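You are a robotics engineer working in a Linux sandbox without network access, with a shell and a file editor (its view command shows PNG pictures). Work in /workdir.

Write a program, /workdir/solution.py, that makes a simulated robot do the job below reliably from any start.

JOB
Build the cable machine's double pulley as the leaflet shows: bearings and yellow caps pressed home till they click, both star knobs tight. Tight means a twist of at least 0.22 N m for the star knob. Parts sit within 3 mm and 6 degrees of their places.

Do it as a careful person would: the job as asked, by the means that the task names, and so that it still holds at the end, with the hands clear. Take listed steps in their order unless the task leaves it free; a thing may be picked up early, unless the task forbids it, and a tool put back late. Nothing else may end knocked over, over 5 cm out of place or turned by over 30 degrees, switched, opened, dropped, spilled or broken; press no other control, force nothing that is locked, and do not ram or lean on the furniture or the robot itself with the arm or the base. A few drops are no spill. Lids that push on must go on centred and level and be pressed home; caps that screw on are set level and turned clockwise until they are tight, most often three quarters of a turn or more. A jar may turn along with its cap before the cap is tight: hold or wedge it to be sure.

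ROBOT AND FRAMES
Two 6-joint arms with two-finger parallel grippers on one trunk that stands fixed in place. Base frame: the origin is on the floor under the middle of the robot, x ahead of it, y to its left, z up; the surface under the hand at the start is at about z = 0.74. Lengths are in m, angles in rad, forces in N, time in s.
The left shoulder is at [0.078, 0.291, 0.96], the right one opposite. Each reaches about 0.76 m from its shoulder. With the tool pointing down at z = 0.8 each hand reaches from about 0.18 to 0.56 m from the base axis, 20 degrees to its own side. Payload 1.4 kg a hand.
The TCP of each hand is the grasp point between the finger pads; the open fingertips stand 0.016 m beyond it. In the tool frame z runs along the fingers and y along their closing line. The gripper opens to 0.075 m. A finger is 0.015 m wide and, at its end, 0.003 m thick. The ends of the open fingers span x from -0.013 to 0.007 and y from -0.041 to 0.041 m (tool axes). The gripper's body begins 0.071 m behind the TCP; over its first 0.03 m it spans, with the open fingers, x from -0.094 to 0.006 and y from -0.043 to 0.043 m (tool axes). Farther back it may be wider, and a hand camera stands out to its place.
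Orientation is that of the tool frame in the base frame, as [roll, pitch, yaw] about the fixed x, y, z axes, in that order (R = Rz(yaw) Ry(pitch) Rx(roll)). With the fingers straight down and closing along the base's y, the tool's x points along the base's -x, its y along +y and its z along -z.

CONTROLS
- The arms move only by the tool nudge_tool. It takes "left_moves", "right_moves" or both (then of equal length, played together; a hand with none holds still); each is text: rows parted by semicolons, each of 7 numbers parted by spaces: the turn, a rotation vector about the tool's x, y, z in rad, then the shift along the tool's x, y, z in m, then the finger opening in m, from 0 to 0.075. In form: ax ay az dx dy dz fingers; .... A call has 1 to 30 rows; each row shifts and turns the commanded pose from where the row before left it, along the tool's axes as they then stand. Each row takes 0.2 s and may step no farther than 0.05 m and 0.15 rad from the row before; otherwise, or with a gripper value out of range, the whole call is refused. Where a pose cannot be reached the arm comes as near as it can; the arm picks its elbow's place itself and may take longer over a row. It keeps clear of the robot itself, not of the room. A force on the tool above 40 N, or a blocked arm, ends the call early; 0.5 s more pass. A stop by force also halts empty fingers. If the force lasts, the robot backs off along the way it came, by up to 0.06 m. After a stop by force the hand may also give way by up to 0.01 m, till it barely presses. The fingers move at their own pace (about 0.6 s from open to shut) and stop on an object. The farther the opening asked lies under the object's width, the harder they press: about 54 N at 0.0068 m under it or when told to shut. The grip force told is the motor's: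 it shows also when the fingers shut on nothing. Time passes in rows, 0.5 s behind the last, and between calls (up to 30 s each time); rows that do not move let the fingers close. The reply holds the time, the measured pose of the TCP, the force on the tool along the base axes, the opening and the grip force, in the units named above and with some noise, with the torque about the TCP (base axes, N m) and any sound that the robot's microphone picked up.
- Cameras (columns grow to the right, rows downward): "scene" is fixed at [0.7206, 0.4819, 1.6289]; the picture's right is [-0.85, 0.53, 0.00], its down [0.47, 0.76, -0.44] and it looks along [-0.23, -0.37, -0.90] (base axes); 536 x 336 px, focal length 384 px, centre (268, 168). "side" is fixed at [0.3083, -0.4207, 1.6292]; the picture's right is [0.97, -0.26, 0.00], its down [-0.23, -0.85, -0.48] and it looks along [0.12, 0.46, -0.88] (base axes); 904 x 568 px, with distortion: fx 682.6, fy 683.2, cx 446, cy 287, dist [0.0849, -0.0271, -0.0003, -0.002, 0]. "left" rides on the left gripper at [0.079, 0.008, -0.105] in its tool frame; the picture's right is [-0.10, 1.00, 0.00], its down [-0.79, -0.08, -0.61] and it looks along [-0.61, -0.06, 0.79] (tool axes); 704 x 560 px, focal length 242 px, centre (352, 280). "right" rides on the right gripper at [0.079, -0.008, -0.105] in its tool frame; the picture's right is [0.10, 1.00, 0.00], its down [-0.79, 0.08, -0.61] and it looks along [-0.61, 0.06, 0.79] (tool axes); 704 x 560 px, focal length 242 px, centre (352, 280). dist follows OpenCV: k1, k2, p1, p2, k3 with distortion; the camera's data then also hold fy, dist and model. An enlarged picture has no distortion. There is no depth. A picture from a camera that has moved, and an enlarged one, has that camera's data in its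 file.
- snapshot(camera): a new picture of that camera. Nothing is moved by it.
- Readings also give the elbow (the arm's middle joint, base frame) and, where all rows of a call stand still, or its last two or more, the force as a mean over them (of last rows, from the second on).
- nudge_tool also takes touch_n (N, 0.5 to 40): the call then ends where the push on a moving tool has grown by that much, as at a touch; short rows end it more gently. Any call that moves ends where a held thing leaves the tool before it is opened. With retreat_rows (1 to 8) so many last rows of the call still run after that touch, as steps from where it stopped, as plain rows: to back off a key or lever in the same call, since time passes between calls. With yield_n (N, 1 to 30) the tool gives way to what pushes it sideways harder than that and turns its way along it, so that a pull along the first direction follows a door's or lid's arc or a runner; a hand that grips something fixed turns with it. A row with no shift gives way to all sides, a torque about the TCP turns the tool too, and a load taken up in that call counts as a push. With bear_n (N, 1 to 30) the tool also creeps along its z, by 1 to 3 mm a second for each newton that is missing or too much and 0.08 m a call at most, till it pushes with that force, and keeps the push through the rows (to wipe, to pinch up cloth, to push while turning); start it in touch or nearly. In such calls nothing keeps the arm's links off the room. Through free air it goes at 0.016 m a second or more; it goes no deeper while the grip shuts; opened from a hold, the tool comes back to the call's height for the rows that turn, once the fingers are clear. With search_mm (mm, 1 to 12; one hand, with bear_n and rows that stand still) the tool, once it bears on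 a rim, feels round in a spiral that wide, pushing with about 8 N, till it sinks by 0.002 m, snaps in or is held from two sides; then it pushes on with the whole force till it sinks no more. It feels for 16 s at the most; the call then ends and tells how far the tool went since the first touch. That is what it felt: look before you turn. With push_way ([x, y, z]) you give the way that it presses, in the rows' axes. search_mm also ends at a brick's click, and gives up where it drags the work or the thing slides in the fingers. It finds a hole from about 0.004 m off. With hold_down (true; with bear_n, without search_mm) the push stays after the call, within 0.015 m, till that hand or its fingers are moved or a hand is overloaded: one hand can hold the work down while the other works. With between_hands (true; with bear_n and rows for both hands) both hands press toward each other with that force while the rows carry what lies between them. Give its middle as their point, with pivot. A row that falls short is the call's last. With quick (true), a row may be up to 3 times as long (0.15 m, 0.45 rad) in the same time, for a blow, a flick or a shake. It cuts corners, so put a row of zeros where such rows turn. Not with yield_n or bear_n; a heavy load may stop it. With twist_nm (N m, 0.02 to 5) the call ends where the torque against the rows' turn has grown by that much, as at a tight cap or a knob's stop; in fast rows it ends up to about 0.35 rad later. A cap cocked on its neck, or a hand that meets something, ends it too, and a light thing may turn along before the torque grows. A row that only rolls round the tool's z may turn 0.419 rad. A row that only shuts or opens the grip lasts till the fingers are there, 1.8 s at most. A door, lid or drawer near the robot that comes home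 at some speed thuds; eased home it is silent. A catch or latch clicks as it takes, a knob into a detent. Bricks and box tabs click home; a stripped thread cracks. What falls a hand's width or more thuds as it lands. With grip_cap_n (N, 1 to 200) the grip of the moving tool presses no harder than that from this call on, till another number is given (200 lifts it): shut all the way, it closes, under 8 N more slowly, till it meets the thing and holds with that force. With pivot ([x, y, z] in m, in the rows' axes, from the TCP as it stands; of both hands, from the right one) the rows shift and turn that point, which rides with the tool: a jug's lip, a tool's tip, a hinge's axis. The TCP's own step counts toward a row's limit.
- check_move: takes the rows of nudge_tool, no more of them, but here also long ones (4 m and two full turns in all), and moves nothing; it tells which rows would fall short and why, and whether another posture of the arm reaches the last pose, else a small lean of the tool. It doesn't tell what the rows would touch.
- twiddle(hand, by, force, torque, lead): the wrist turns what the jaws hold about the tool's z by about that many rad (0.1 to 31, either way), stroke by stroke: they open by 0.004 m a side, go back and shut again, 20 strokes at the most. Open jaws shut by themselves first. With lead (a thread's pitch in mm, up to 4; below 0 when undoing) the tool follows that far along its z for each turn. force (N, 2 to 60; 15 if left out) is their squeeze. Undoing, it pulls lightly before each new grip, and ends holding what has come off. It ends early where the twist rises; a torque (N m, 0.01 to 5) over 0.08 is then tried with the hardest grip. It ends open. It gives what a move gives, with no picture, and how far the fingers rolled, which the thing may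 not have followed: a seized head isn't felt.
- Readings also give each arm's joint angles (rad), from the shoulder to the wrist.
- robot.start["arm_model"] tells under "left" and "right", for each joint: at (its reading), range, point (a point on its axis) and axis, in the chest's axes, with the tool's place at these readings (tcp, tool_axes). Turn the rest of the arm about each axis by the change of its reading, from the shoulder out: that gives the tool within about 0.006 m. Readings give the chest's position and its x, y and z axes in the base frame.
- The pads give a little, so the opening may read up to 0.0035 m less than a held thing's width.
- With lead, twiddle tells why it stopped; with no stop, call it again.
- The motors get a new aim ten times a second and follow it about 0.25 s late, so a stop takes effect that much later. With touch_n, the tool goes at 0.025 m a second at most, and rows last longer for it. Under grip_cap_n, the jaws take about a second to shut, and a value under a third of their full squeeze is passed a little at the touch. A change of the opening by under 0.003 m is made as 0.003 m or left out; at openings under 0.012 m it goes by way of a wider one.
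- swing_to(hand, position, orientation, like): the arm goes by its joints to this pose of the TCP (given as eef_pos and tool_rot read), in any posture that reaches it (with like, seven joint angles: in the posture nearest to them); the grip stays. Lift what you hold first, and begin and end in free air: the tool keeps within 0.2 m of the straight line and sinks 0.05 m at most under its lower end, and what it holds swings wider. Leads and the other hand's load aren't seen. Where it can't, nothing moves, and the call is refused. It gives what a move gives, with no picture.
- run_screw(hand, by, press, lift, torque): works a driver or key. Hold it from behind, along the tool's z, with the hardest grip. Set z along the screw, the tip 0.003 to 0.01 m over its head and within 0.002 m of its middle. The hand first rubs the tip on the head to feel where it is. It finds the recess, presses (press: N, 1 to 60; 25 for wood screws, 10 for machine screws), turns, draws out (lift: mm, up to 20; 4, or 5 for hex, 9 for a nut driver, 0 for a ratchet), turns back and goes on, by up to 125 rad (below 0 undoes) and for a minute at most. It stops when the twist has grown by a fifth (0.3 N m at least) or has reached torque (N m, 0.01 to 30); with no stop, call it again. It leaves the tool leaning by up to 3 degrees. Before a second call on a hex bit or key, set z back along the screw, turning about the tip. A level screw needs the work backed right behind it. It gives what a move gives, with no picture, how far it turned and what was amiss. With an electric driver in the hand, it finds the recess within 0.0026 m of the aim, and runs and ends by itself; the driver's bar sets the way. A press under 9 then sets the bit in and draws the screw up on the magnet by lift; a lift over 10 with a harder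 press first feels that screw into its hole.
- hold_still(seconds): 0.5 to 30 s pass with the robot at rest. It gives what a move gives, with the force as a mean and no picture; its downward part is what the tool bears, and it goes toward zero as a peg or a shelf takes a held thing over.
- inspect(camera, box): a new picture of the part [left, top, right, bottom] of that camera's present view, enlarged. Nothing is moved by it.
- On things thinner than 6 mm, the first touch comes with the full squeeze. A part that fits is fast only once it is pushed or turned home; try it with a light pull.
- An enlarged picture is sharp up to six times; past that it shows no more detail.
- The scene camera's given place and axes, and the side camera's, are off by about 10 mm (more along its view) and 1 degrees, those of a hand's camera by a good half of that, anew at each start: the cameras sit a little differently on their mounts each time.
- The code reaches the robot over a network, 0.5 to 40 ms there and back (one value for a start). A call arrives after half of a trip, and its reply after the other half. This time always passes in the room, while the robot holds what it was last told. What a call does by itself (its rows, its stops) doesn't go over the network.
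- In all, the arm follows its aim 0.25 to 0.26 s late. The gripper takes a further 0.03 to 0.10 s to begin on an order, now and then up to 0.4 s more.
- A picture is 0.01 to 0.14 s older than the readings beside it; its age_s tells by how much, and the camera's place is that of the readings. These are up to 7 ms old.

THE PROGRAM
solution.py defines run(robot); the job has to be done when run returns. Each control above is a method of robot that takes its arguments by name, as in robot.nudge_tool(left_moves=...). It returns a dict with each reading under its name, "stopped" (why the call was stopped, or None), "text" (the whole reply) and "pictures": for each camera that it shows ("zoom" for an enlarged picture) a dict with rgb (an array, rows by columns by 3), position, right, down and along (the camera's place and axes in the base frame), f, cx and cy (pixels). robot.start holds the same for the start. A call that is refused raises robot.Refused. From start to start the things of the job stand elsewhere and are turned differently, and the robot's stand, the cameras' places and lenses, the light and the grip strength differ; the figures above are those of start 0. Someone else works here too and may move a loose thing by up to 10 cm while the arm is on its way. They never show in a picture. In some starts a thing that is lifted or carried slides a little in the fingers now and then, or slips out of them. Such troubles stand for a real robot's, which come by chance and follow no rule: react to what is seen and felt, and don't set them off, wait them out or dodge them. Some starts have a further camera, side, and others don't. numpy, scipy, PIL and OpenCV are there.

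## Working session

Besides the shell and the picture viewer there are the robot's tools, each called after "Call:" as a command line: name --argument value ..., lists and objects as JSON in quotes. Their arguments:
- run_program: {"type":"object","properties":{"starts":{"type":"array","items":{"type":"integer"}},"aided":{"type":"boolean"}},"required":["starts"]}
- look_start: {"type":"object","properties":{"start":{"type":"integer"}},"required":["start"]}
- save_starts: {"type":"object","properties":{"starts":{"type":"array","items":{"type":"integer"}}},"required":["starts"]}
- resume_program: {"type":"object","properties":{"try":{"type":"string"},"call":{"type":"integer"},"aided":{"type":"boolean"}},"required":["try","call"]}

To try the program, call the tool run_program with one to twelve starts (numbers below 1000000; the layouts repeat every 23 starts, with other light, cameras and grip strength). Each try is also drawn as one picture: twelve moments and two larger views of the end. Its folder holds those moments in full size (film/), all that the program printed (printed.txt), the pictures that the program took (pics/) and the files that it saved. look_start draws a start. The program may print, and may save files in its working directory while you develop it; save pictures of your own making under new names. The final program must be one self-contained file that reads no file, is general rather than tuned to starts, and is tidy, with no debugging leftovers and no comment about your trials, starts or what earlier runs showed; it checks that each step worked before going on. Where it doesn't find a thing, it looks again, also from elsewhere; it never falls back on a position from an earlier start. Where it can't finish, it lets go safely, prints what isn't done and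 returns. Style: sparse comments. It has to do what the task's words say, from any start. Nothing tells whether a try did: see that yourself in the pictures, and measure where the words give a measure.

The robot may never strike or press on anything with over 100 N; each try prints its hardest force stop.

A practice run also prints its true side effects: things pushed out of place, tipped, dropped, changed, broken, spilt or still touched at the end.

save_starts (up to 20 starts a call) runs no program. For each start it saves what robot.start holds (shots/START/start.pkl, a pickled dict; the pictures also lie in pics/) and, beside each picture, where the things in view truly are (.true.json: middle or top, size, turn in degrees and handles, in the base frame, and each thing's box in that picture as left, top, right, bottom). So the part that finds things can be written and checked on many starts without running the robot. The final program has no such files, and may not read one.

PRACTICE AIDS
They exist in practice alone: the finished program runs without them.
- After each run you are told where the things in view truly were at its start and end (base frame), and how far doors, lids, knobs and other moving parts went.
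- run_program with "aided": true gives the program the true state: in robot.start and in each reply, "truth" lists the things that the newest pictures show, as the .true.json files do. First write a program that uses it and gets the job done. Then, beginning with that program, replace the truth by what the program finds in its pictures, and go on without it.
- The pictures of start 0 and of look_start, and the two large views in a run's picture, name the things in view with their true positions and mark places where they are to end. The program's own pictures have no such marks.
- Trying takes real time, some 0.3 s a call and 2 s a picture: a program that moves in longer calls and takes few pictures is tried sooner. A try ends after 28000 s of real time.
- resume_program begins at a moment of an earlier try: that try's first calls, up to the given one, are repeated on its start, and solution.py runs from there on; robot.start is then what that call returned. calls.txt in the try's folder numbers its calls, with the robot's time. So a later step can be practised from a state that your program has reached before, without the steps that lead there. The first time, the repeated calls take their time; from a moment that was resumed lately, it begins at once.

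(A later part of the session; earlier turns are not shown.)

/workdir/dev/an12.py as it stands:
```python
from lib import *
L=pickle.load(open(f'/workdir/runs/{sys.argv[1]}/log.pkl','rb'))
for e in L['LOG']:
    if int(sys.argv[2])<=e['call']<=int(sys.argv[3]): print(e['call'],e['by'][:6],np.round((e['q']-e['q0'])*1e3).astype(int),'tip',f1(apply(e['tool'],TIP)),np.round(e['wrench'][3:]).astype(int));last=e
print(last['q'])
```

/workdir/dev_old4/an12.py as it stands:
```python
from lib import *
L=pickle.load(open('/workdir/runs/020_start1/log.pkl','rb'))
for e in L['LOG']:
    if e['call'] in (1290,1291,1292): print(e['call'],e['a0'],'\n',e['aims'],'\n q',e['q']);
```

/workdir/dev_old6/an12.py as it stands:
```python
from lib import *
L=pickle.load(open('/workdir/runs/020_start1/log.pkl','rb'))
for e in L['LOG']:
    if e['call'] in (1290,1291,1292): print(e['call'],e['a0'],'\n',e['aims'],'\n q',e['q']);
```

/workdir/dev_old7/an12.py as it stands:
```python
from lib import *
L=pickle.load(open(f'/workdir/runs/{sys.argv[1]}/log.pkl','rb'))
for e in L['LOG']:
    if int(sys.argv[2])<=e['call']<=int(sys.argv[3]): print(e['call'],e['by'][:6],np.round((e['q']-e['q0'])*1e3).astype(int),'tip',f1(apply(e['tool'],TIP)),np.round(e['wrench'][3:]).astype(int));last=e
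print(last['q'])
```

Call:
run_program --starts '[281,304,305,307,308,309,310,311,313,318,319,320]'

```text
start 281: the program ran to its end; ended at 2388 s after 1454 calls; force stops 0; side effects: none; picture: runs/030_start281/film.png
truly, at the start (base frame, m): axle plate middle [0.337, 0.344, 0.77], turned -134.0 degrees; axle spacer middle [0.536, 0.272, 0.744], turned 87.0 degrees; axle spacer middle [0.242, 0.698, 0.744], turned 122.0 degrees; cable sheave middle [0.204, 0.56, 0.749], turned 171.0 degrees; axle spacer middle [0.42, 0.728, 0.744], turned 137.0 degrees; axle spacer middle [0.128, 0.68, 0.744], turned 179.0 degrees; cable sheave middle [0.426, 0.587, 0.749], turned -44.0 degrees; guard sleeve middle [0.459, 0.063, 0.757], turned 177.0 degrees; guard sleeve middle [0.623, 0.313, 0.757], turned 155.0 degrees; guard sleeve middle [0.654, 0.291, 0.757], turned 110.0 degrees; cover plate middle [0.514, 0.459, 0.756], turned -42.0 degrees; ball bearing middle [0.481, 0.292, 0.744], turned -171.0 degrees; star knob middle [0.343, 0.117, 0.752], turned -109.0 degrees; ball bearing middle [0.217, 0.335, 0.744], turned 96.0 degrees; star knob middle [0.5, 0.364, 0.752], turned -29.0 degrees; post cap middle [0.584, 0.157, 0.747], turned -90.0 degrees
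truly, at the end (base frame, m): axle plate middle [0.406, 0.372, 0.77], turned -90.0 degrees; axle spacer middle [0.407, 0.331, 0.749], turned 176.0 degrees; axle spacer middle [0.406, 0.413, 0.749], turned 136.0 degrees; cable sheave middle [0.406, 0.413, 0.762], turned -143.0 degrees; axle spacer middle [0.406, 0.413, 0.775], turned -148.0 degrees; axle spacer middle [0.407, 0.331, 0.775], turned -178.0 degrees; cable sheave middle [0.407, 0.331, 0.762], turned 1.0 degrees; guard sleeve middle [0.407, 0.291, 0.762], turned 116.0 degrees; guard sleeve middle [0.406, 0.372, 0.762], turned -100.0 degrees; guard sleeve middle [0.405, 0.452, 0.762], turned 98.0 degrees; cover plate middle [0.405, 0.371, 0.782], turned 91.0 degrees; ball bearing middle [0.407, 0.331, 0.766], turned -80.0 degrees; star knob middle [0.406, 0.413, 0.796], turned -46.0 degrees; ball bearing middle [0.406, 0.413, 0.766], turned 137.0 degrees; star knob middle [0.406, 0.331, 0.796], turned 67.0 degrees; post cap middle [0.407, 0.291, 0.792], turned 30.0 degrees
The double pulley is built.

start 304: the program ran to its end; ended at 2353 s after 1414 calls; force stops 0; side effects: none; picture: runs/030_start304/film.png
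truly, at the start (base frame, m): axle plate middle [0.337, 0.344, 0.77], turned -134.0 degrees; axle spacer middle [0.536, 0.272, 0.744], turned 87.0 degrees; axle spacer middle [0.242, 0.698, 0.744], turned 122.0 degrees; cable sheave middle [0.204, 0.56, 0.749], turned 171.0 degrees; axle spacer middle [0.42, 0.728, 0.744], turned 137.0 degrees; axle spacer middle [0.128, 0.68, 0.744], turned 179.0 degrees; cable sheave middle [0.426, 0.587, 0.749], turned -44.0 degrees; guard sleeve middle [0.459, 0.063, 0.757], turned 177.0 degrees; guard sleeve middle [0.623, 0.313, 0.757], turned 155.0 degrees; guard sleeve middle [0.654, 0.291, 0.757], turned 110.0 degrees; cover plate middle [0.514, 0.459, 0.756], turned -42.0 degrees; ball bearing middle [0.481, 0.292, 0.744], turned -171.0 degrees; star knob middle [0.343, 0.117, 0.752], turned -109.0 degrees; ball bearing middle [0.217, 0.335, 0.744], turned 96.0 degrees; star knob middle [0.5, 0.364, 0.752], turned -29.0 degrees; post cap middle [0.584, 0.157, 0.747], turned -90.0 degrees
truly, at the end (base frame, m): axle plate middle [0.401, 0.372, 0.77], turned -90.0 degrees; axle spacer middle [0.401, 0.331, 0.749], turned 177.0 degrees; axle spacer middle [0.401, 0.331, 0.775], turned 152.0 degrees; cable sheave middle [0.401, 0.413, 0.762], turned -128.0 degrees; axle spacer middle [0.401, 0.414, 0.775], turned -148.0 degrees; axle spacer middle [0.401, 0.413, 0.749], turned -166.0 degrees; cable sheave middle [0.401, 0.331, 0.762], turned 2.0 degrees; guard sleeve middle [0.401, 0.291, 0.762], turned 112.0 degrees; guard sleeve middle [0.401, 0.453, 0.762], turned -115.0 degrees; guard sleeve middle [0.401, 0.372, 0.762], turned -160.0 degrees; cover plate middle [0.401, 0.373, 0.782], turned 90.0 degrees; ball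 bearing middle [0.401, 0.331, 0.766], turned -81.0 degrees; star knob middle [0.401, 0.413, 0.796], turned -48.0 degrees; ball bearing middle [0.401, 0.413, 0.766], turned -62.0 degrees; star knob middle [0.401, 0.331, 0.796], turned 65.0 degrees; post cap middle [0.401, 0.291, 0.792], turned 16.0 degrees
The double pulley is built.

start 305: the program ran to its end; ended at 2301 s after 1325 calls; force stops 0; side effects: none; picture: runs/030_start305/film.png
truly, at the start (base frame, m): axle plate middle [0.442, 0.066, 0.77], turned 165.0 degrees; axle spacer middle [0.542, 0.253, 0.744], turned -9.0 degrees; axle spacer middle [0.453, 0.234, 0.744], turned -53.0 degrees; cable sheave middle [0.635, 0.346, 0.749], turned 7.0 degrees; axle spacer middle [0.601, 0.1, 0.744], turned 30.0 degrees; axle spacer middle [0.424, 0.297, 0.744], turned 73.0 degrees; cable sheave middle [0.539, 0.434, 0.749], turned -153.0 degrees; guard sleeve middle [0.52, -0.242, 0.757], turned 171.0 degrees; guard sleeve middle [0.42, -0.303, 0.757], turned 168.0 degrees; guard sleeve middle [0.673, -0.189, 0.757], turned -46.0 degrees; cover plate middle [0.663, 0.175, 0.756], turned -91.0 degrees; ball bearing middle [0.38, 0.323, 0.744], turned -93.0 degrees; star knob middle [0.289, -0.012, 0.752], turned -175.0 degrees; ball bearing middle [0.573, 0.162, 0.744], turned 150.0 degrees; star knob middle [0.664, -0.072, 0.752], turned 10.0 degrees; post cap middle [0.381, -0.078, 0.747], turned 99.0 degrees
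truly, at the end (base frame, m): axle plate middle [0.34, 0.06, 0.77], turned 113.0 degrees; axle spacer middle [0.324, 0.097, 0.749], turned -79.0 degrees; axle spacer middle [0.356, 0.022, 0.749], turned -121.0 degrees; cable sheave middle [0.356, 0.022, 0.762], turned -76.0 degrees; axle spacer middle [0.355, 0.022, 0.775], turned -22.0 degrees; axle spacer middle [0.324, 0.097, 0.775], turned 6.0 degrees; cable sheave middle [0.324, 0.097, 0.762], turned 125.0 degrees; guard sleeve middle [0.339, 0.06, 0.762], turned -77.0 degrees; guard sleeve middle [0.308, 0.134, 0.762], turned -79.0 degrees; guard sleeve middle [0.371, -0.015, 0.762], turned 67.0 degrees; cover plate middle [0.339, 0.06, 0.782], turned 113.0 degrees; ball bearing middle [0.356, 0.022, 0.766], turned -174.0 degrees; star knob middle [0.324, 0.098, 0.796], turned -126.0 degrees; ball bearing middle [0.324, 0.097, 0.766], turned 98.0 degrees; star knob middle [0.356, 0.022, 0.796], turned 42.0 degrees; post cap middle [0.308, 0.135, 0.792], turned 77.0 degrees
The double pulley is built.

start 307: the program ran to its end; ended at 2189 s after 1262 calls; force stops 0; side effects: none; picture: runs/030_start307/film.png
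truly, at the start (base frame, m): axle plate middle [0.419, 0.024, 0.77], turned -8.0 degrees; axle spacer middle [0.67, 0.101, 0.744], turned 64.0 degrees; axle spacer middle [0.447, -0.133, 0.744], turned 18.0 degrees; cable sheave middle [0.596, 0.258, 0.749], turned -137.0 degrees; axle spacer middle [0.256, 0.233, 0.744], turned 96.0 degrees; axle spacer middle [0.467, 0.099, 0.744], turned -174.0 degrees; cable sheave middle [0.485, 0.191, 0.749], turned -77.0 degrees; guard sleeve middle [0.622, -0.26, 0.757], turned 143.0 degrees; guard sleeve middle [0.526, -0.409, 0.757], turned -18.0 degrees; guard sleeve middle [0.61, 0.156, 0.757], turned -56.0 degrees; cover plate middle [0.623, -0.03, 0.756], turned -90.0 degrees; ball bearing middle [0.558, -0.051, 0.744], turned -13.0 degrees; star knob middle [0.452, -0.214, 0.752], turned 158.0 degrees; ball bearing middle [0.533, 0.411, 0.744], turned -122.0 degrees; star knob middle [0.393, -0.291, 0.752], turned 38.0 degrees; post cap middle [0.538, -0.213, 0.747], turned 165.0 degrees
truly, at the end (base frame, m): axle plate middle [0.31, 0.004, 0.77], turned 68.0 degrees; axle spacer middle [0.325, 0.042, 0.775], turned -34.0 degrees; axle spacer middle [0.295, -0.034, 0.749], turned 56.0 degrees; cable sheave middle [0.324, 0.042, 0.762], turned 112.0 degrees; axle spacer middle [0.295, -0.034, 0.775], turned 74.0 degrees; axle spacer middle [0.325, 0.042, 0.749], turned 105.0 degrees; cable sheave middle [0.295, -0.034, 0.762], turned -170.0 degrees; guard sleeve middle [0.31, 0.004, 0.762], turned -149.0 degrees; guard sleeve middle [0.28, -0.071, 0.762], turned 66.0 degrees; guard sleeve middle [0.339, 0.08, 0.762], turned -152.0 degrees; cover plate middle [0.31, 0.004, 0.782], turned 69.0 degrees; ball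 bearing middle [0.324, 0.042, 0.766], turned 26.0 degrees; star knob middle [0.295, -0.034, 0.796], turned -148.0 degrees; ball bearing middle [0.295, -0.034, 0.766], turned 112.0 degrees; star knob middle [0.325, 0.042, 0.796], turned 65.0 degrees; post cap middle [0.31, 0.004, 0.792], turned -142.0 degrees
The double pulley is built.

start 308: the program ran to its end; ended at 2254 s after 1318 calls; force stops 0; side effects: none; picture: runs/030_start308/film.png
truly, at the start (base frame, m): axle plate middle [0.343, 0.125, 0.77], turned 110.0 degrees; axle spacer middle [0.462, 0.281, 0.744], turned 46.0 degrees; axle spacer middle [0.363, 0.475, 0.744], turned 114.0 degrees; cable sheave middle [0.494, 0.553, 0.749], turned -16.0 degrees; axle spacer middle [0.397, 0.346, 0.744], turned -28.0 degrees; axle spacer middle [0.436, 0.156, 0.744], turned -127.0 degrees; cable sheave middle [0.538, 0.412, 0.749], turned -77.0 degrees; guard sleeve middle [0.657, -0.253, 0.757], turned -72.0 degrees; guard sleeve middle [0.517, 0.127, 0.757], turned 77.0 degrees; guard sleeve middle [0.485, -0.086, 0.757], turned -150.0 degrees; cover plate middle [0.633, 0.24, 0.756], turned -88.0 degrees; ball bearing middle [0.634, 0.406, 0.744], turned -13.0 degrees; star knob middle [0.616, -0.108, 0.752], turned -35.0 degrees; ball bearing middle [0.529, 0.171, 0.744], turned 86.0 degrees; star knob middle [0.454, 0.037, 0.752], turned -49.0 degrees; post cap middle [0.636, 0.083, 0.747], turned 58.0 degrees
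truly, at the end (base frame, m): axle plate middle [0.309, -0.001, 0.77], turned 74.0 degrees; axle spacer middle [0.298, -0.041, 0.749], turned -61.0 degrees; axle spacer middle [0.32, 0.038, 0.749], turned -24.0 degrees; cable sheave middle [0.32, 0.039, 0.762], turned -153.0 degrees; axle spacer middle [0.298, -0.04, 0.775], turned -150.0 degrees; axle spacer middle [0.32, 0.039, 0.775], turned 143.0 degrees; cable sheave middle [0.298, -0.04, 0.762], turned 163.0 degrees; guard sleeve middle [0.287, -0.079, 0.762], turned 2.0 degrees; guard sleeve middle [0.309, -0.001, 0.762], turned -13.0 degrees; guard sleeve middle [0.33, 0.077, 0.762], turned -106.0 degrees; cover plate middle [0.309, -0.001, 0.782], turned 75.0 degrees; ball bearing middle [0.298, -0.04, 0.766], turned -134.0 degrees; star knob middle [0.298, -0.04, 0.796], turned 27.0 degrees; ball bearing middle [0.32, 0.039, 0.766], turned -69.0 degrees; star knob middle [0.32, 0.039, 0.796], turned -46.0 degrees; post cap middle [0.287, -0.079, 0.792], turned -32.0 degrees
The double pulley is built.

start 309: the program ran to its end; ended at 2272 s after 1325 calls; force stops 0; side effects: none; picture: runs/030_start309/film.png
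truly, at the start (base frame, m): axle plate middle [0.539, 0.242, 0.77], turned -98.0 degrees; axle spacer middle [0.579, 0.387, 0.744], turned -141.0 degrees; axle spacer middle [0.446, 0.391, 0.744], turned 169.0 degrees; cable sheave middle [0.48, 0.519, 0.749], turned -33.0 degrees; axle spacer middle [0.401, 0.37, 0.744], turned 139.0 degrees; axle spacer middle [0.701, 0.373, 0.744], turned -47.0 degrees; cable sheave middle [0.611, 0.552, 0.749], turned 72.0 degrees; guard sleeve middle [0.671, -0.185, 0.757], turned 26.0 degrees; guard sleeve middle [0.64, -0.039, 0.757], turned 28.0 degrees; guard sleeve middle [0.466, -0.222, 0.757], turned 143.0 degrees; cover plate middle [0.665, 0.217, 0.756], turned -85.0 degrees; ball bearing middle [0.524, 0.017, 0.744], turned 86.0 degrees; star knob middle [0.463, -0.111, 0.752], turned 165.0 degrees; ball bearing middle [0.355, 0.205, 0.744], turned 144.0 degrees; star knob middle [0.623, 0.025, 0.752], turned 175.0 degrees; post cap middle [0.429, 0.025, 0.747], turned 114.0 degrees
truly, at the end (base frame, m): axle plate middle [0.314, 0.008, 0.77], turned -105.0 degrees; axle spacer middle [0.303, -0.031, 0.775], turned 98.0 degrees; axle spacer middle [0.304, -0.031, 0.749], turned 49.0 degrees; cable sheave middle [0.304, -0.031, 0.762], turned -169.0 degrees; axle spacer middle [0.325, 0.048, 0.749], turned 18.0 degrees; axle spacer middle [0.325, 0.048, 0.775], turned -152.0 degrees; cable sheave middle [0.325, 0.048, 0.762], turned -63.0 degrees; guard sleeve middle [0.336, 0.086, 0.762], turned 101.0 degrees; guard sleeve middle [0.314, 0.008, 0.762], turned 88.0 degrees; guard sleeve middle [0.293, -0.07, 0.762], turned -157.0 degrees; cover plate middle [0.314, 0.008, 0.782], turned 75.0 degrees; ball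 bearing middle [0.304, -0.031, 0.766], turned 10.0 degrees; star knob middle [0.303, -0.031, 0.796], turned -130.0 degrees; ball bearing middle [0.325, 0.048, 0.766], turned 54.0 degrees; star knob middle [0.325, 0.048, 0.796], turned 59.0 degrees; post cap middle [0.293, -0.07, 0.792], turned 54.0 degrees
The double pulley is built.

start 310: the program ran to its end; ended at 2127 s after 1258 calls; force stops 0; side effects: none; picture: runs/030_start310/film.png
truly, at the start (base frame, m): axle plate middle [0.498, -0.031, 0.77], turned -87.0 degrees; axle spacer middle [0.406, 0.113, 0.744], turned 8.0 degrees; axle spacer middle [0.417, 0.052, 0.744], turned -109.0 degrees; cable sheave middle [0.631, 0.166, 0.749], turned 53.0 degrees; axle spacer middle [0.661, 0.038, 0.744], turned 163.0 degrees; axle spacer middle [0.348, -0.072, 0.744], turned -123.0 degrees; cable sheave middle [0.446, 0.314, 0.749], turned 38.0 degrees; guard sleeve middle [0.435, -0.478, 0.757], turned -66.0 degrees; guard sleeve middle [0.653, -0.056, 0.757], turned -173.0 degrees; guard sleeve middle [0.426, -0.196, 0.757], turned 176.0 degrees; cover plate middle [0.582, -0.034, 0.756], turned -95.0 degrees; ball bearing middle [0.535, 0.255, 0.744], turned 36.0 degrees; star knob middle [0.541, -0.273, 0.752], turned 135.0 degrees; ball bearing middle [0.426, -0.063, 0.744], turned -32.0 degrees; star knob middle [0.455, -0.334, 0.752], turned -92.0 degrees; post cap middle [0.616, -0.225, 0.747], turned 65.0 degrees
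truly, at the end (base frame, m): axle plate middle [0.289, -0.006, 0.77], turned -106.0 degrees; axle spacer middle [0.3, 0.034, 0.775], turned 22.0 degrees; axle spacer middle [0.3, 0.034, 0.749], turned -81.0 degrees; cable sheave middle [0.277, -0.045, 0.762], turned -19.0 degrees; axle spacer middle [0.277, -0.045, 0.775], turned 74.0 degrees; axle spacer middle [0.278, -0.045, 0.749], turned -94.0 degrees; cable sheave middle [0.301, 0.034, 0.762], turned -68.0 degrees; guard sleeve middle [0.288, -0.006, 0.762], turned 37.0 degrees; guard sleeve middle [0.266, -0.083, 0.762], turned -115.0 degrees; guard sleeve middle [0.312, 0.072, 0.762], turned -125.0 degrees; cover plate middle [0.289, -0.006, 0.782], turned -106.0 degrees; ball bearing middle [0.277, -0.045, 0.766], turned -68.0 degrees; star knob middle [0.277, -0.045, 0.796], turned -165.0 degrees; ball bearing middle [0.301, 0.034, 0.766], turned 11.0 degrees; star knob middle [0.3, 0.034, 0.796], turned -24.0 degrees; post cap middle [0.266, -0.083, 0.792], turned 123.0 degrees
The double pulley is built.

start 311: the program ran to its end; ended at 2257 s after 1372 calls; force stops 0; side effects: none; picture: runs/030_start311/film.png
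truly, at the start (base frame, m): axle plate middle [0.521, 0.101, 0.77], turned -69.0 degrees; axle spacer middle [0.34, 0.101, 0.744], turned 95.0 degrees; axle spacer middle [0.44, 0.434, 0.744], turned -27.0 degrees; cable sheave middle [0.277, 0.288, 0.749], turned 78.0 degrees; axle spacer middle [0.452, 0.307, 0.744], turned -45.0 degrees; axle spacer middle [0.589, 0.274, 0.744], turned 127.0 degrees; cable sheave middle [0.409, 0.226, 0.749], turned -77.0 degrees; guard sleeve middle [0.675, -0.171, 0.757], turned -90.0 degrees; guard sleeve middle [0.616, -0.084, 0.757], turned 116.0 degrees; guard sleeve middle [0.678, -0.056, 0.757], turned 112.0 degrees; cover plate middle [0.652, 0.079, 0.756], turned -95.0 degrees; ball bearing middle [0.406, 0.118, 0.744], turned 28.0 degrees; star knob middle [0.379, -0.307, 0.752], turned -35.0 degrees; ball bearing middle [0.498, 0.372, 0.744], turned -136.0 degrees; star knob middle [0.363, 0.005, 0.752], turned -144.0 degrees; post cap middle [0.416, -0.11, 0.747], turned -70.0 degrees
truly, at the end (base frame, m): axle plate middle [0.288, 0.005, 0.77], turned -91.0 degrees; axle spacer middle [0.287, -0.037, 0.775], turned 19.0 degrees; axle spacer middle [0.288, 0.045, 0.775], turned -148.0 degrees; cable sheave middle [0.287, -0.036, 0.762], turned 62.0 degrees; axle spacer middle [0.286, -0.037, 0.749], turned -136.0 degrees; axle spacer middle [0.289, 0.045, 0.749], turned 35.0 degrees; cable sheave middle [0.288, 0.046, 0.762], turned -153.0 degrees; guard sleeve middle [0.285, -0.077, 0.762], turned -16.0 degrees; guard sleeve middle [0.289, 0.086, 0.762], turned 175.0 degrees; guard sleeve middle [0.287, 0.004, 0.762], turned 170.0 degrees; cover plate middle [0.288, 0.004, 0.782], turned 89.0 degrees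; ball bearing middle [0.287, -0.036, 0.766], turned -33.0 degrees; star knob middle [0.289, 0.046, 0.796], turned 12.0 degrees; ball bearing middle [0.288, 0.046, 0.766], turned 119.0 degrees; star knob middle [0.287, -0.036, 0.796], turned -64.0 degrees; post cap middle [0.289, 0.086, 0.792], turned -11.0 degrees
The double pulley is built.

start 313: the program ran to its end; ended at 2193 s after 1272 calls; force stops 0; side effects: none; picture: runs/030_start313/film.png
truly, at the start (base frame, m): axle plate middle [0.337, 0.059, 0.77], turned -43.0 degrees; axle spacer middle [0.466, 0.031, 0.744], turned 71.0 degrees; axle spacer middle [0.599, 0.365, 0.744], turned 62.0 degrees; cable sheave middle [0.394, 0.242, 0.749], turned -153.0 degrees; axle spacer middle [0.498, 0.3, 0.744], turned -5.0 degrees; axle spacer middle [0.572, 0.034, 0.744], turned 91.0 degrees; cable sheave middle [0.44, 0.357, 0.749], turned 98.0 degrees; guard sleeve middle [0.51, -0.304, 0.757], turned 13.0 degrees; guard sleeve middle [0.512, 0.155, 0.757], turned -109.0 degrees; guard sleeve middle [0.306, -0.299, 0.757], turned -10.0 degrees; cover plate middle [0.653, -0.001, 0.756], turned -90.0 degrees; ball bearing middle [0.573, 0.187, 0.744], turned 30.0 degrees; star knob middle [0.342, -0.09, 0.752], turned 54.0 degrees; ball bearing middle [0.642, 0.191, 0.744], turned -90.0 degrees; star knob middle [0.496, -0.081, 0.752], turned 10.0 degrees; post cap middle [0.579, -0.138, 0.747], turned -103.0 degrees
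truly, at the end (base frame, m): axle plate middle [0.283, 0.007, 0.77], turned -105.0 degrees; axle spacer middle [0.294, 0.047, 0.749], turned 100.0 degrees; axle spacer middle [0.294, 0.046, 0.775], turned -43.0 degrees; cable sheave middle [0.272, -0.033, 0.762], turned 116.0 degrees; axle spacer middle [0.272, -0.033, 0.749], turned -110.0 degrees; axle spacer middle [0.273, -0.033, 0.775], turned 16.0 degrees; cable sheave middle [0.294, 0.046, 0.762], turned -23.0 degrees; guard sleeve middle [0.304, 0.085, 0.762], turned 88.0 degrees; guard sleeve middle [0.283, 0.007, 0.762], turned 161.0 degrees; guard sleeve middle [0.262, -0.072, 0.762], turned 21.0 degrees; cover plate middle [0.283, 0.006, 0.782], turned -105.0 degrees; ball bearing middle [0.294, 0.046, 0.766], turned -57.0 degrees; star knob middle [0.272, -0.033, 0.796], turned 76.0 degrees; ball bearing middle [0.272, -0.033, 0.766], turned 164.0 degrees; star knob middle [0.294, 0.046, 0.796], turned 34.0 degrees; post cap middle [0.283, 0.007, 0.792], turned -42.0 degrees
The double pulley is built.

start 318: the program ran to its end; ended at 2158 s after 1278 calls; force stops 0; side effects: none; picture: runs/030_start318/film.png
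truly, at the start (base frame, m): axle plate middle [0.5, 0.085, 0.77], turned -88.0 degrees; axle spacer middle [0.483, 0.223, 0.744], turned -102.0 degrees; axle spacer middle [0.421, -0.043, 0.744], turned 73.0 degrees; cable sheave middle [0.388, 0.155, 0.749], turned -160.0 degrees; axle spacer middle [0.298, 0.203, 0.744], turned -91.0 degrees; axle spacer middle [0.615, 0.256, 0.744], turned -89.0 degrees; cable sheave middle [0.444, 0.48, 0.749], turned -160.0 degrees; guard sleeve middle [0.546, -0.278, 0.757], turned -58.0 degrees; guard sleeve middle [0.647, -0.067, 0.757], turned -163.0 degrees; guard sleeve middle [0.464, -0.078, 0.757], turned -52.0 degrees; cover plate middle [0.603, 0.122, 0.756], turned -107.0 degrees; ball bearing middle [0.4, 0.062, 0.744], turned -106.0 degrees; star knob middle [0.585, -0.133, 0.752], turned -88.0 degrees; ball bearing middle [0.323, 0.271, 0.744], turned -171.0 degrees; star knob middle [0.457, -0.249, 0.752], turned 41.0 degrees; post cap middle [0.423, -0.115, 0.747], turned -150.0 degrees
truly, at the end (base frame, m): axle plate middle [0.322, -0.072, 0.77], turned -108.0 degrees; axle spacer middle [0.334, -0.034, 0.749], turned 9.0 degrees; cable sheave middle [0.334, -0.033, 0.762], turned 122.0 degrees; axle spacer middle [0.334, -0.033, 0.775], turned -79.0 degrees; axle spacer middle [0.309, -0.111, 0.775], turned 162.0 degrees; cable sheave middle [0.309, -0.111, 0.762], turned 60.0 degrees; guard sleeve middle [0.347, 0.005, 0.762], turned 15.0 degrees; guard sleeve middle [0.296, -0.149, 0.762], turned -106.0 degrees; guard sleeve middle [0.321, -0.073, 0.762], turned -9.0 degrees; cover plate middle [0.322, -0.072, 0.782], turned 72.0 degrees; ball bearing middle [0.334, -0.033, 0.766], turned -102.0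 degrees; star knob middle [0.309, -0.111, 0.796], turned -22.0 degrees; ball bearing middle [0.309, -0.111, 0.766], turned 125.0 degrees; star knob middle [0.335, -0.033, 0.796], turned 57.0 degrees; post cap middle [0.347, 0.005, 0.792], turned -108.0 degrees; post cap middle [0.322, -0.072, 0.792], turned 64.0 degrees
The double pulley is built.

start 319: the program ran to its end; ended at 2284 s after 1325 calls; force stops 0; side effects: none; picture: runs/030_start319/film.png
truly, at the start (base frame, m): axle plate middle [0.357, 0.15, 0.77], turned -48.0 degrees; axle spacer middle [0.441, 0.32, 0.744], turned 121.0 degrees; axle spacer middle [0.476, 0.115, 0.744], turned 39.0 degrees; cable sheave middle [0.348, 0.364, 0.749], turned -124.0 degrees; axle spacer middle [0.683, 0.269, 0.744], turned 33.0 degrees; axle spacer middle [0.529, 0.178, 0.744], turned -30.0 degrees; cable sheave middle [0.574, 0.388, 0.749], turned 99.0 degrees; guard sleeve middle [0.27, -0.192, 0.757], turned 113.0 degrees; guard sleeve middle [0.384, -0.057, 0.757], turned -146.0 degrees; guard sleeve middle [0.668, 0.042, 0.757], turned 23.0 degrees; cover plate middle [0.605, 0.099, 0.756], turned -88.0 degrees; ball bearing middle [0.426, 0.455, 0.744], turned -118.0 degrees; star knob middle [0.544, -0.158, 0.752], turned 132.0 degrees; ball bearing middle [0.627, 0.553, 0.744], turned 127.0 degrees; star knob middle [0.619, -0.13, 0.752], turned -10.0 degrees; post cap middle [0.522, 0.127, 0.747], turned -126.0 degrees
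truly, at the end (base frame, m): axle plate middle [0.312, 0.009, 0.77], turned -106.0 degrees; axle spacer middle [0.324, 0.049, 0.749], turned 15.0 degrees; axle spacer middle [0.323, 0.049, 0.775], turned -36.0 degrees; cable sheave middle [0.323, 0.049, 0.762], turned 115.0 degrees; axle spacer middle [0.301, -0.03, 0.775], turned -72.0 degrees; axle spacer middle [0.301, -0.03, 0.749], turned -137.0 degrees; cable sheave middle [0.301, -0.03, 0.762], turned -22.0 degrees; guard sleeve middle [0.312, 0.01, 0.762], turned 113.0 degrees; guard sleeve middle [0.334, 0.088, 0.762], turned -102.0 degrees; guard sleeve middle [0.29, -0.068, 0.762], turned -68.0 degrees; cover plate middle [0.312, 0.01, 0.782], turned 74.0 degrees; ball bearing middle [0.323, 0.049, 0.766], turned 153.0 degrees; star knob middle [0.324, 0.049, 0.796], turned 122.0 degrees; ball bearing middle [0.301, -0.03, 0.766], turned 27.0 degrees; star knob middle [0.301, -0.03, 0.796], turned 44.0 degrees; post cap middle [0.29, -0.068, 0.792], turned 144.0 degrees
The double pulley is built.

start 320: the program ran to its end; ended at 1147 s after 697 calls; force stops 0; side effects: none; picture: runs/030_start320/film.png
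truly, at the start (base frame, m): axle plate middle [0.494, 0.07, 0.77], turned -88.0 degrees; axle spacer middle [0.391, 0.219, 0.744], turned -82.0 degrees; axle spacer middle [0.681, 0.267, 0.744], turned -145.0 degrees; cable sheave middle [0.476, 0.34, 0.749], turned -88.0 degrees; axle spacer middle [0.709, 0.405, 0.744], turned 172.0 degrees; axle spacer middle [0.411, 0.317, 0.744], turned 68.0 degrees; cable sheave middle [0.469, 0.245, 0.749], turned 67.0 degrees; guard sleeve middle [0.679, 0.026, 0.757], turned -32.0 degrees; guard sleeve middle [0.363, -0.005, 0.757], turned 18.0 degrees; guard sleeve middle [0.427, -0.195, 0.757], turned 61.0 degrees; cover plate middle [0.602, 0.083, 0.756], turned -91.0 degrees; ball bearing middle [0.597, -0.045, 0.744], turned -1.0 degrees; star knob middle [0.282, -0.032, 0.752], turned 69.0 degrees; ball bearing middle [0.363, 0.062, 0.744], turned 36.0 degrees; star knob middle [0.491, -0.233, 0.752], turned 179.0 degrees; post cap middle [0.56, -0.166, 0.747], turned 161.0 degrees
truly, at the end (base frame, m): axle plate middle [0.414, -0.021, 0.77], turned -120.0 degrees; axle spacer middle [0.434, 0.015, 0.749], turned 170.0 degrees; axle spacer middle [0.434, 0.015, 0.775], turned 88.0 degrees; cable sheave middle [0.434, 0.015, 0.762], turned 150.0 degrees; axle spacer middle [0.393, -0.056, 0.775], turned 49.0 degrees; axle spacer middle [0.393, -0.057, 0.749], turned -40.0 degrees; cable sheave middle [0.392, -0.056, 0.762], turned -47.0 degrees; guard sleeve middle [0.373, -0.091, 0.762], turned -100.0 degrees; guard sleeve middle [0.413, -0.021, 0.762], turned 46.0 degrees; guard sleeve middle [0.455, 0.049, 0.762], turned 105.0 degrees; cover plate middle [0.602, 0.066, 0.756], turned -91.0 degrees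; ball bearing middle [0.392, -0.056, 0.766], turned 28.0 degrees; star knob middle [0.282, -0.032, 0.752], turned 69.0 degrees; ball bearing middle [0.434, 0.015, 0.766], turned 49.0 degrees; star knob middle [0.491, -0.233, 0.752], turned 179.0 degrees; post cap middle [0.56, -0.166, 0.747], turned 161.0 degrees
Not mounted: 1 x cover plate, 2 x star knob, 3 x cap
```

```bash
cd /workdir; cat > dev/rep.sh <<'E'
for d in /workdir/runs/$1_*; do echo == ${d##*/} clicks $(grep -c "heard: snap" $d/out.txt); grep "FAILED\|CRASH\|blocked\|   ! [^hs]\|thud\|crack\|force on" $d/out.txt | sed 's/; the commanded pose is now the measured one//; s/approached as far as the arm can: //' | cut -c1-170; done
E
bash dev/rep.sh 030; awk '/CHECKPOINT 11/{f=1} f' runs/030_start320/out.txt | grep -v "cand" | cut -c1-150 | head -40
```

```text
== 030_start281 clicks 5
88/21 FAILED the spacer is not where it was ['mount', 'fetch', 'pick', 'measure', 'see_thing']
284/59 FAILED the bearing is not between the fingers ['mount', 'fetch', 'bring', 'carry', 'pick', 'grip']
556/102 FAILED the sleeve is not between the fingers ['mount', 'fetch', 'pick', 'grip']
586/107 FAILED the sleeve is not between the fingers ['mount', 'fetch', 'pick', 'grip']
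661/119 FAILED the sleeve is not between the fingers ['mount', 'fetch', 'pick', 'grip']
== 030_start304 clicks 5
77/17 FAILED stopped in row 6 (left hand): the held thing left the tool ['set_up', 'carry', 'put_down', 'travel', 'cross', 'lift', 'follow', '_logged', 'play']
313/64 FAILED the bearing is not between the fingers ['mount', 'fetch', 'bring', 'carry', 'pick', 'grip']
365/69 FAILED the bearing is not between the fingers ['mount', 'fetch', 'bring', 'carry', 'pick', 'grip']
== 030_start305 clicks 5
1072/160 FAILED the axle plate is not seen ['mount', 'screw', 'height_on_post', 'see_mounted', 'see_plate']
1142/172 blocked [1.7 1.1 1.9]
1157/174 blocked [0.4 0.9 1.8]
1165/176 blocked [2.1 1.2 1.6]
1175/178 blocked [3.0 2.4 1.8]
1190/180 blocked [2.3 3.1 1.9]
1202/182 blocked [1.6 -1.1 2.0]
== 030_start307 clicks 5
522/107 FAILED stopped in row 11 (right hand): the held thing left the tool ['mount', 'fetch', 'bring', 'carry', 'put_down', 'travel', 'cross', 'lift', 'follow', '_logged
== 030_start308 clicks 5
304/61 blocked [2.3 -0.2 0.9]
== 030_start309 clicks 5
286/57 blocked [-0.5 -0.2 0.1]
== 030_start310 clicks 5
== 030_start311 clicks 5
== 030_start313 clicks 5
1244/190 blocked [-1.3 2.0 0.9]
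== 030_start318 clicks 5
183/41 FAILED the bearing is not where it was ['mount', 'fetch', 'pick', 'measure', 'see_thing']
== 030_start319 clicks 4
52/12 FAILED the spacer is not where it was ['mount', 'fetch', 'pick', 'measure', 'see_thing']
200/46 FAILED stopped in row 5 (left hand): the held thing left the tool ['mount', 'thread', 'travel', 'cross', 'follow', '_logged', 'play']
312/66 FAILED stopped in row 5 (left hand): the held thing left the tool ['mount', 'thread', 'lift', 'follow', '_logged', 'play']
== 030_start320 clicks 2
306/69 FAILED the spacer is not where it was ['mount', 'fetch', 'bring', 'carry', 'pick', 'measure', 'see_thing']
596/123 FAILED stopped in row 4 (left hand): the held thing left the tool ['mount', 'fetch', 'bring', 'carry', 'put_down', 'travel', 'cross', 'lift', 'follow', '_logged',
611/125 FAILED there is no way to move the cover plate ['mount', 'fetch', 'bring', 'carry']
625/127 FAILED there is no way to move the cover plate ['mount', 'fetch', 'bring', 'carry']
639/129 FAILED there is no way to move the cover plate ['mount', 'fetch', 'bring', 'carry']
653/131 FAILED there is no way to move the cover plate ['mount', 'fetch', 'bring', 'carry']
667/133 FAILED there is no way to move the cover plate ['mount', 'fetch', 'bring', 'carry']
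681/135 FAILED there is no way to move the cover plate ['mount', 'fetch', 'bring', 'carry']
695/137 FAILED there is no way to move the cover plate ['mount', 'fetch', 'bring', 'carry']
581/118 CHECKPOINT 11 sim 950 real 1105 cpu 58
581/118 PICK cover plate left yaw -1 tilt 28 [603.4 79.9 754.0]
584/119 thing cover plate q 0.85 n 217 [2.6 -11.5 -3.7 -4.9 -3.1 2.8] [598.5 76.7 756.8]
586/120 thing cover plate q 0.82 n 203 [-0.6 7.4 11.7 4.3 4.6 -3.7] [602.7 81.3 753.1]
588/121 thing cover plate q 0.82 n 204 [0.1 -0.7 -4.2 -1.8 -1.9 0.4] [601.0 79.4 753.5]
590/122 thing cover plate q 0.81 n 194 [-0.9 0.8 2.5 1.4 1.1 -0.1] [602.4 80.4 753.4]
592/123 thing cover plate q 0.81 n 202 [0.8 -0.5 0.0 0.0 0.2 -0.5] [602.4 80.6 752.9]
593/123 short [0.4]
593/123 at [0.3 -2.8 1.4]
595/123 grip w 69.8 f 52
595/123 PUT cover plate [465.0 150.0 740.0] -2.748893571891069
596/123    ! stopped in row 4 (left hand): the held thing left the tool; the commanded pose is now the measured one
596/123 FAILED stopped in row 4 (left hand): the held thing left the tool; the commanded pose is now the measured one ['mount', 'fetch', 'bring', 'car
608/124    slab [659.9 713.1] r 0.32 q 0.20 n 70
608/124    slab [661.7 -23.4] r 0.12 q 0.16 n 62
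608/124    slab [411.6 -23.1] r 0.12 q 0.70 n 269
608/124    slab [681.0 133.6] r 0.11 q 0.14 n 58
611/125 plate right q 0.70 n 249 [-3.1 -0.9 7.9 5.3 1.4 -0.2]
611/125    slab [604.4 61.8] r 0.33 q 0.63 n 161
611/125    slab [668.2 681.0] r 0.32 q 0.11 n 27
611/125    slab [742.9 -83.4] r 0.16 q 0.19 n 41
611/125    slab [771.5 83.1] r 0.14 q 0.19 n 47
611/125 SURVEY 0 {}
611/125 CHECKPOINT 11 sim 989 real 1154 cpu 68
611/125 FAILED there is no way to move the cover plate ['mount', 'fetch', 'bring', 'carry']
622/126    slab [663.9 715.8] r 0.31 q 0.19 n 67
622/126    slab [661.8 -23.4] r 0.12 q 0.15 n 61
622/126    slab [411.5 -23.2] r 0.12 q 0.71 n 272
622/126    slab [680.8 137.7] r 0.11 q 0.18 n 72
625/127 plate right q 0.66 n 235 [-1.9 -1.3 9.0 4.9 2.1 0.1]
625/127    slab [604.4 61.9] r 0.33 q 0.63 n 161
625/127    slab [669.1 681.9] r 0.31 q 0.10 n 26
625/127    slab [742.7 -83.0] r 0.16 q 0.20 n 43
625/127    slab [771.5 83.2] r 0.14 q 0.20 n 48
625/127 SURVEY 0 {}
625/127 CHECKPOINT 11 sim 1011 real 1203 cpu 85
625/127 FAILED there is no way to move the cover plate ['mount', 'fetch', 'bring', 'carry']
636/128    slab [658.8 716.2] r 0.32 q 0.19 n 64
636/128    slab [661.6 -23.3] r 0.12 q 0.16 n 63
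636/128    slab [411.5 -23.2] r 0.12 q 0.70 n 270
```

```bash
cd /workdir; grep -n "press\|heard\|mounted bearing\|mounted cap" runs/030_start319/out.txt | cut -c1-150;  awk -F/ '$1>=535 && $1<=690' runs/030_start281/out.txt | grep "PICK\|thing\|short\| at \|grip\|FAILED" | cut -c1-150
```

```text
208:217/49 mounted bearing q 0.15 n 20 [0.0 -0.7 39.9] [1.6 -0.1 1000.0]
230:247/57 mounted bearing q 0.58 n 61 [0.0 0.0 0.9] [1.7 -4.3 1000.0]
232:255/58 press 8 [-2.1 -1.3 -1.2] [ 3.4 -1.8 11.3] False
233:256/58 press 15 [-3.4 -2.4 -2.5] [ 1.3 -0.7 17.9] False
234:257/58 press 21 [-5.0 -5.3 -4.4] [-0.1 -0.7 23.5] False
235:258/58 press 26 [-5.6 -7.5 -8.3] [ 2.8 -1.6 26.7] False
236:259/58 press 30 [-5.1 -7.9 -9.0] [ 2.3 -1.4 31.6] False
237:260/58 press 33 [-5.6 -8.3 -9.3] [ 0.9 -0.6 35.2] False
239:263/59 mounted bearing q 0.58 n 60 [-0.1 -0.0 0.5] [1.1 -4.0 1000.0]
241:270/60 press 8 [0.1 -1.5 -1.4] [0.7 0.  9.9] False
242:271/60 press 15 [-1.3 -2.6 -2.7] [ 1.5 -2.  17. ] False
243:272/60 press 21 [-2.1 -5.6 -4.6] [-0.3  0.  23.4] False
244:273/60 press 26 [-3.5 -7.9 -8.2] [-0.1  0.5 28.2] False
245:274/60 press 30 [-3.5 -8.0 -8.9] [ 0.4 -0.6 32.7] False
246:275/60 press 33 [-2.8 -8.3 -9.4] [ 0.7 -0.4 34.5] False
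248:278/61 mounted bearing q 0.56 n 59 [-0.0 0.0 0.3] [-1.5 -2.9 1000.0]
314:360/76 mounted bearing q 0.61 n 60 [0.1 0.1 2.4] [0.3 -3.1 1000.0]
316:365/77 press 8 [-0.7 -2.0 -2.3] [ 2.3 -0.9 10.3] False
317:366/77 press 15 [-2.1 -3.3 -3.7] [ 0.7  0.6 17.9] False
318:367/77    ! heard: snap
319:367/77 press 21 [-4.1 -6.2 -7.0] [ 0.8 -0.6 23.4] True
321:370/78 mounted bearing q 0.59 n 62 [-0.0 -0.0 0.8] [-1.2 -2.0 1000.0]
860:1227/187 mounted cap q 0.96 n 87 [-0.0 0.9 1.5] [0.6 0.0 1000.0]
862:1233/188 press 8 [2.0 0.3 -1.5] [-0.1  0.5  9.3] False
863:1234/188 press 15 [3.7 0.2 -3.5] [-0.4 -0.5 17.8] False
864:1235/188    ! heard: snap
865:1235/188 press 21 [5.7 -0.2 -7.8] [-1.1 -1.8 24.1] True
867:1238/189 mounted cap q 0.92 n 80 [-0.0 0.8 0.4] [-0.7 1.5 1000.0]
888:1269/197 mounted cap q 0.80 n 69 [0.1 0.4 2.0] [-0.7 1.1 1000.0]
890:1274/198 press 8 [-1.4 -0.5 -1.0] [ 1.  -0.9 10.1] False
891:1275/198    ! heard: snap
892:1275/198 press 15 [-2.2 -1.6 -3.8] [ 0.6 -1.4 15.7] True
894:1278/199 mounted cap q 0.76 n 66 [0.1 0.3 1.2] [-0.1 2.8 1000.0]
916:1313/207 mounted cap q 0.78 n 66 [-0.0 -0.5 1.8] [1.7 2.3 1000.0]
918:1318/208 press 8 [-2.8 -1.3 -1.7] [ 2.  -2.4  8.9] False
919:1319/208    ! heard: snap
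920:1319/208 press 15 [-4.7 -1.9 -4.1] [ 1.9 -2.1 17.7] True
922:1322/209 mounted cap q 0.92 n 72 [0.0 -0.1 0.7] [2.5 3.4 1000.0]
536/98 PICK sleeve left yaw 0 tilt 27 [625.3 309.0 740.0]
539/99 thing sleeve q 0.94 n 105 [-0.1 -0.7 121.5 30.6 -19.3 -1.6] [655.9 289.7 738.4]
541/100 thing sleeve q 0.96 n 108 [0.5 -0.8 -26.8 -2.9 5.3 4.2] [653.0 295.0 742.6]
543/101 thing sleeve q 0.95 n 105 [0.1 -0.5 -46.8 1.3 -4.6 -1.4] [654.4 290.4 741.2]
545/102 thing sleeve q 0.97 n 107 [-0.9 0.2 -29.9 -0.5 3.7 0.4] [653.8 294.2 741.6]
552/102 short [8.2]
553/102 short [7.3]
553/102 at [13.3 0.1 29.3]
555/102 grip w 9.5 f 0
556/102 FAILED the sleeve is not between the fingers ['mount', 'fetch', 'pick', 'grip']
571/104 PICK sleeve left yaw 0 tilt 27 [625.3 309.0 740.0]
574/105 thing sleeve q 0.94 n 105 [-0.5 -0.6 98.6 31.0 -19.8 -2.1] [656.3 289.3 737.9]
576/106 thing sleeve q 0.92 n 97 [-0.6 -0.1 34.8 -3.3 4.8 5.3] [653.0 294.1 743.3]
578/107 thing sleeve q 0.96 n 107 [0.4 -0.4 -34.6 0.9 -2.6 -1.4] [653.9 291.5 741.9]
583/107 short [-3.2]
583/107 at [-2.0 0.9 18.8]
585/107 grip w 9.5 f 0
586/107 FAILED the sleeve is not between the fingers ['mount', 'fetch', 'pick', 'grip']
601/109 PICK sleeve left yaw -30 tilt 27 [621.3 309.2 740.0]
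604/110 thing sleeve q 0.79 n 88 [0.6 -1.5 -46.1 -0.7 1.9 -1.2] [620.6 311.0 738.8]
606/111 thing sleeve q 0.83 n 93 [-0.3 0.8 -41.9 -0.5 1.5 0.1] [620.1 312.5 738.9]
609/111 short [2.4]
610/111 short [2.3]
610/111 at [-0.6 0.1 24.3]
612/111 grip w 14.8 f 42
645/117 PICK sleeve left yaw 0 tilt 27 [635.8 286.7 740.0]
648/118 thing sleeve q 0.95 n 106 [-0.4 -1.2 44.5 0.3 3.5 -0.8] [636.1 290.1 739.2]
650/119 thing sleeve q 0.92 n 103 [0.4 -0.3 28.7 0.2 -2.2 -0.7] [636.3 288.0 738.5]
658/119 short [0.5]
658/119 at [-0.1 0.6 22.5]
660/119 grip w 10.4 f 0
661/119 FAILED the sleeve is not between the fingers ['mount', 'fetch', 'pick', 'grip']
676/121 PICK sleeve left yaw 0 tilt 27 [636.3 288.0 740.0]
679/122 thing sleeve q 0.94 n 105 [0.7 -1.9 27.4 -9.4 0.5 -0.9] [626.9 288.5 739.1]
681/123 thing sleeve q 0.98 n 110 [-2.3 0.1 -33.9 -0.4 -0.4 -0.1] [626.5 288.1 739.0]
685/123 short [5.4]
686/123 short [4.8]
686/123 at [-0.4 -0.3 26.8]
688/123 grip w 14.6 f 32
```

```bash
cd /workdir; for s in 281 304; do grep -A9 "PICK bearing.*tilt -" runs/030_start$s/out.txt | grep "PICK\|thing\|short\| at \|grip\|FAILED" | cut -c1-120; done; cd dev; python3 an12.py 030_start281 548 555
```

```text
252/56 PICK bearing left yaw -45 tilt -32 [215.5 339.5 740.0]
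256/57 thing bearing q 0.67 n 88 [-0.0 0.0 -83.9 -0.1 -2.7 -8.1] [215.3 336.8 731.9]
258/58 thing bearing q 0.61 n 80 [0.1 -0.1 -53.9 0.8 -0.2 4.9] [216.2 336.6 736.8]
260/59 thing bearing q 0.65 n 86 [-0.2 0.1 -72.9 -0.5 -0.6 -2.2] [215.6 336.0 734.6]
280/59 short [13.7]
281/59 short [20.5]
281/59 at [0.2 5.3 25.8]
283/59 grip w 24.1 f 0
284/59 FAILED the bearing is not between the fingers ['mount', 'fetch', 'bring', 'carry', 'pick', 'grip']
305/62 PICK bearing left yaw -45 tilt -32 [215.6 336.0 740.0]
308/63 thing bearing q 0.67 n 88 [-0.0 0.1 0.0 -0.4 0.7 -5.0] [215.3 336.7 735.0]
310/64 thing bearing q 0.58 n 77 [0.1 -0.0 -0.0 0.9 -0.6 2.2] [216.2 336.1 737.2]
331/64 short [5.5]
332/64 short [5.4]
332/64 at [-0.2 3.8 10.7]
334/64 grip w 28.8 f 32
341/64 PICK bearing left yaw 5 tilt 16 [485.5 274.9 740.0]
287/62 PICK bearing left yaw -45 tilt -32 [215.9 339.9 740.0]
291/63 thing bearing q 0.64 n 85 [-0.1 0.1 44.6 -0.1 -4.9 -5.7] [215.9 335.0 734.3]
293/64 thing bearing q 0.60 n 79 [0.1 -0.0 -0.0 0.7 0.2 2.6] [216.6 335.1 736.9]
309/64 short [7.7]
310/64 short [10.4]
310/64 at [5.2 4.6 15.7]
312/64 grip w 24.0 f 0
313/64 FAILED the bearing is not between the fingers ['mount', 'fetch', 'bring', 'carry', 'pick', 'grip']
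334/67 PICK bearing left yaw -45 tilt -32 [216.6 335.1 740.0]
337/68 thing bearing q 0.64 n 84 [-0.0 0.1 84.6 1.1 7.1 -1.6] [217.8 342.3 738.4]
339/69 thing bearing q 0.62 n 82 [0.0 0.0 -0.0 0.2 -0.0 -2.0] [217.9 342.3 736.4]
361/69 short [17.4]
362/69 short [24.9]
362/69 at [5.3 5.9 30.2]
364/69 grip w 23.7 f 0
365/69 FAILED the bearing is not between the fingers ['mount', 'fetch', 'bring', 'carry', 'pick', 'grip']
386/72 PICK bearing left yaw -45 tilt -27 [217.9 342.3 740.0]
389/73 thing bearing q 0.63 n 83 [-0.1 0.1 92.7 0.0 0.3 -0.9] [218.0 342.5 739.1]
391/74 thing bearing q 0.59 n 78 [0.2 0.2 -4.0 0.5 -0.0 -2.2] [218.5 342.5 736.9]
411/74 short [5.6]
412/74 short [5.5]
412/74 at [-0.2 4.4 10.0]
414/74 grip w 28.5 f 33
422/74 PICK bearing left yaw 55 tilt 16 [388.5 573.2 740.0]
548 pulse [  1 -15  -7 -12   9  -2] tip [649.0 293.6 791.1] [ 0 -1 -1]
549 follow [ -7  65 -22  -8 -19   5] tip [644.7 294.2 761.2] [ 6 -1  0]
550 pulse [ -1   0 -16   2   7   0] tip [648.5 296.0 766.5] [-2  0  0]
551 pulse [  0   0   0 -24 -11   0] tip [654.5 293.6 768.3] [-4  0  0]
552 follow [ -1   3 -15  -6  -1   0] tip [659.3 293.7 771.8] [ 4 -1  0]
553 follow [  -1   56 -103   29    2    0] tip [667.1 294.2 770.9] [2 0 0]
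554 relax [  0  22 -92  36  -1   0] tip [675.6 293.8 785.9] [-3  0  1]
555 set_op [ 0  0 -9  2  0  0] tip [677.0 294.1 789.0] [-1  1  1]
[ 0.0153  1.4028  0.3018  0.9108  1.5902 -0.0141]
```

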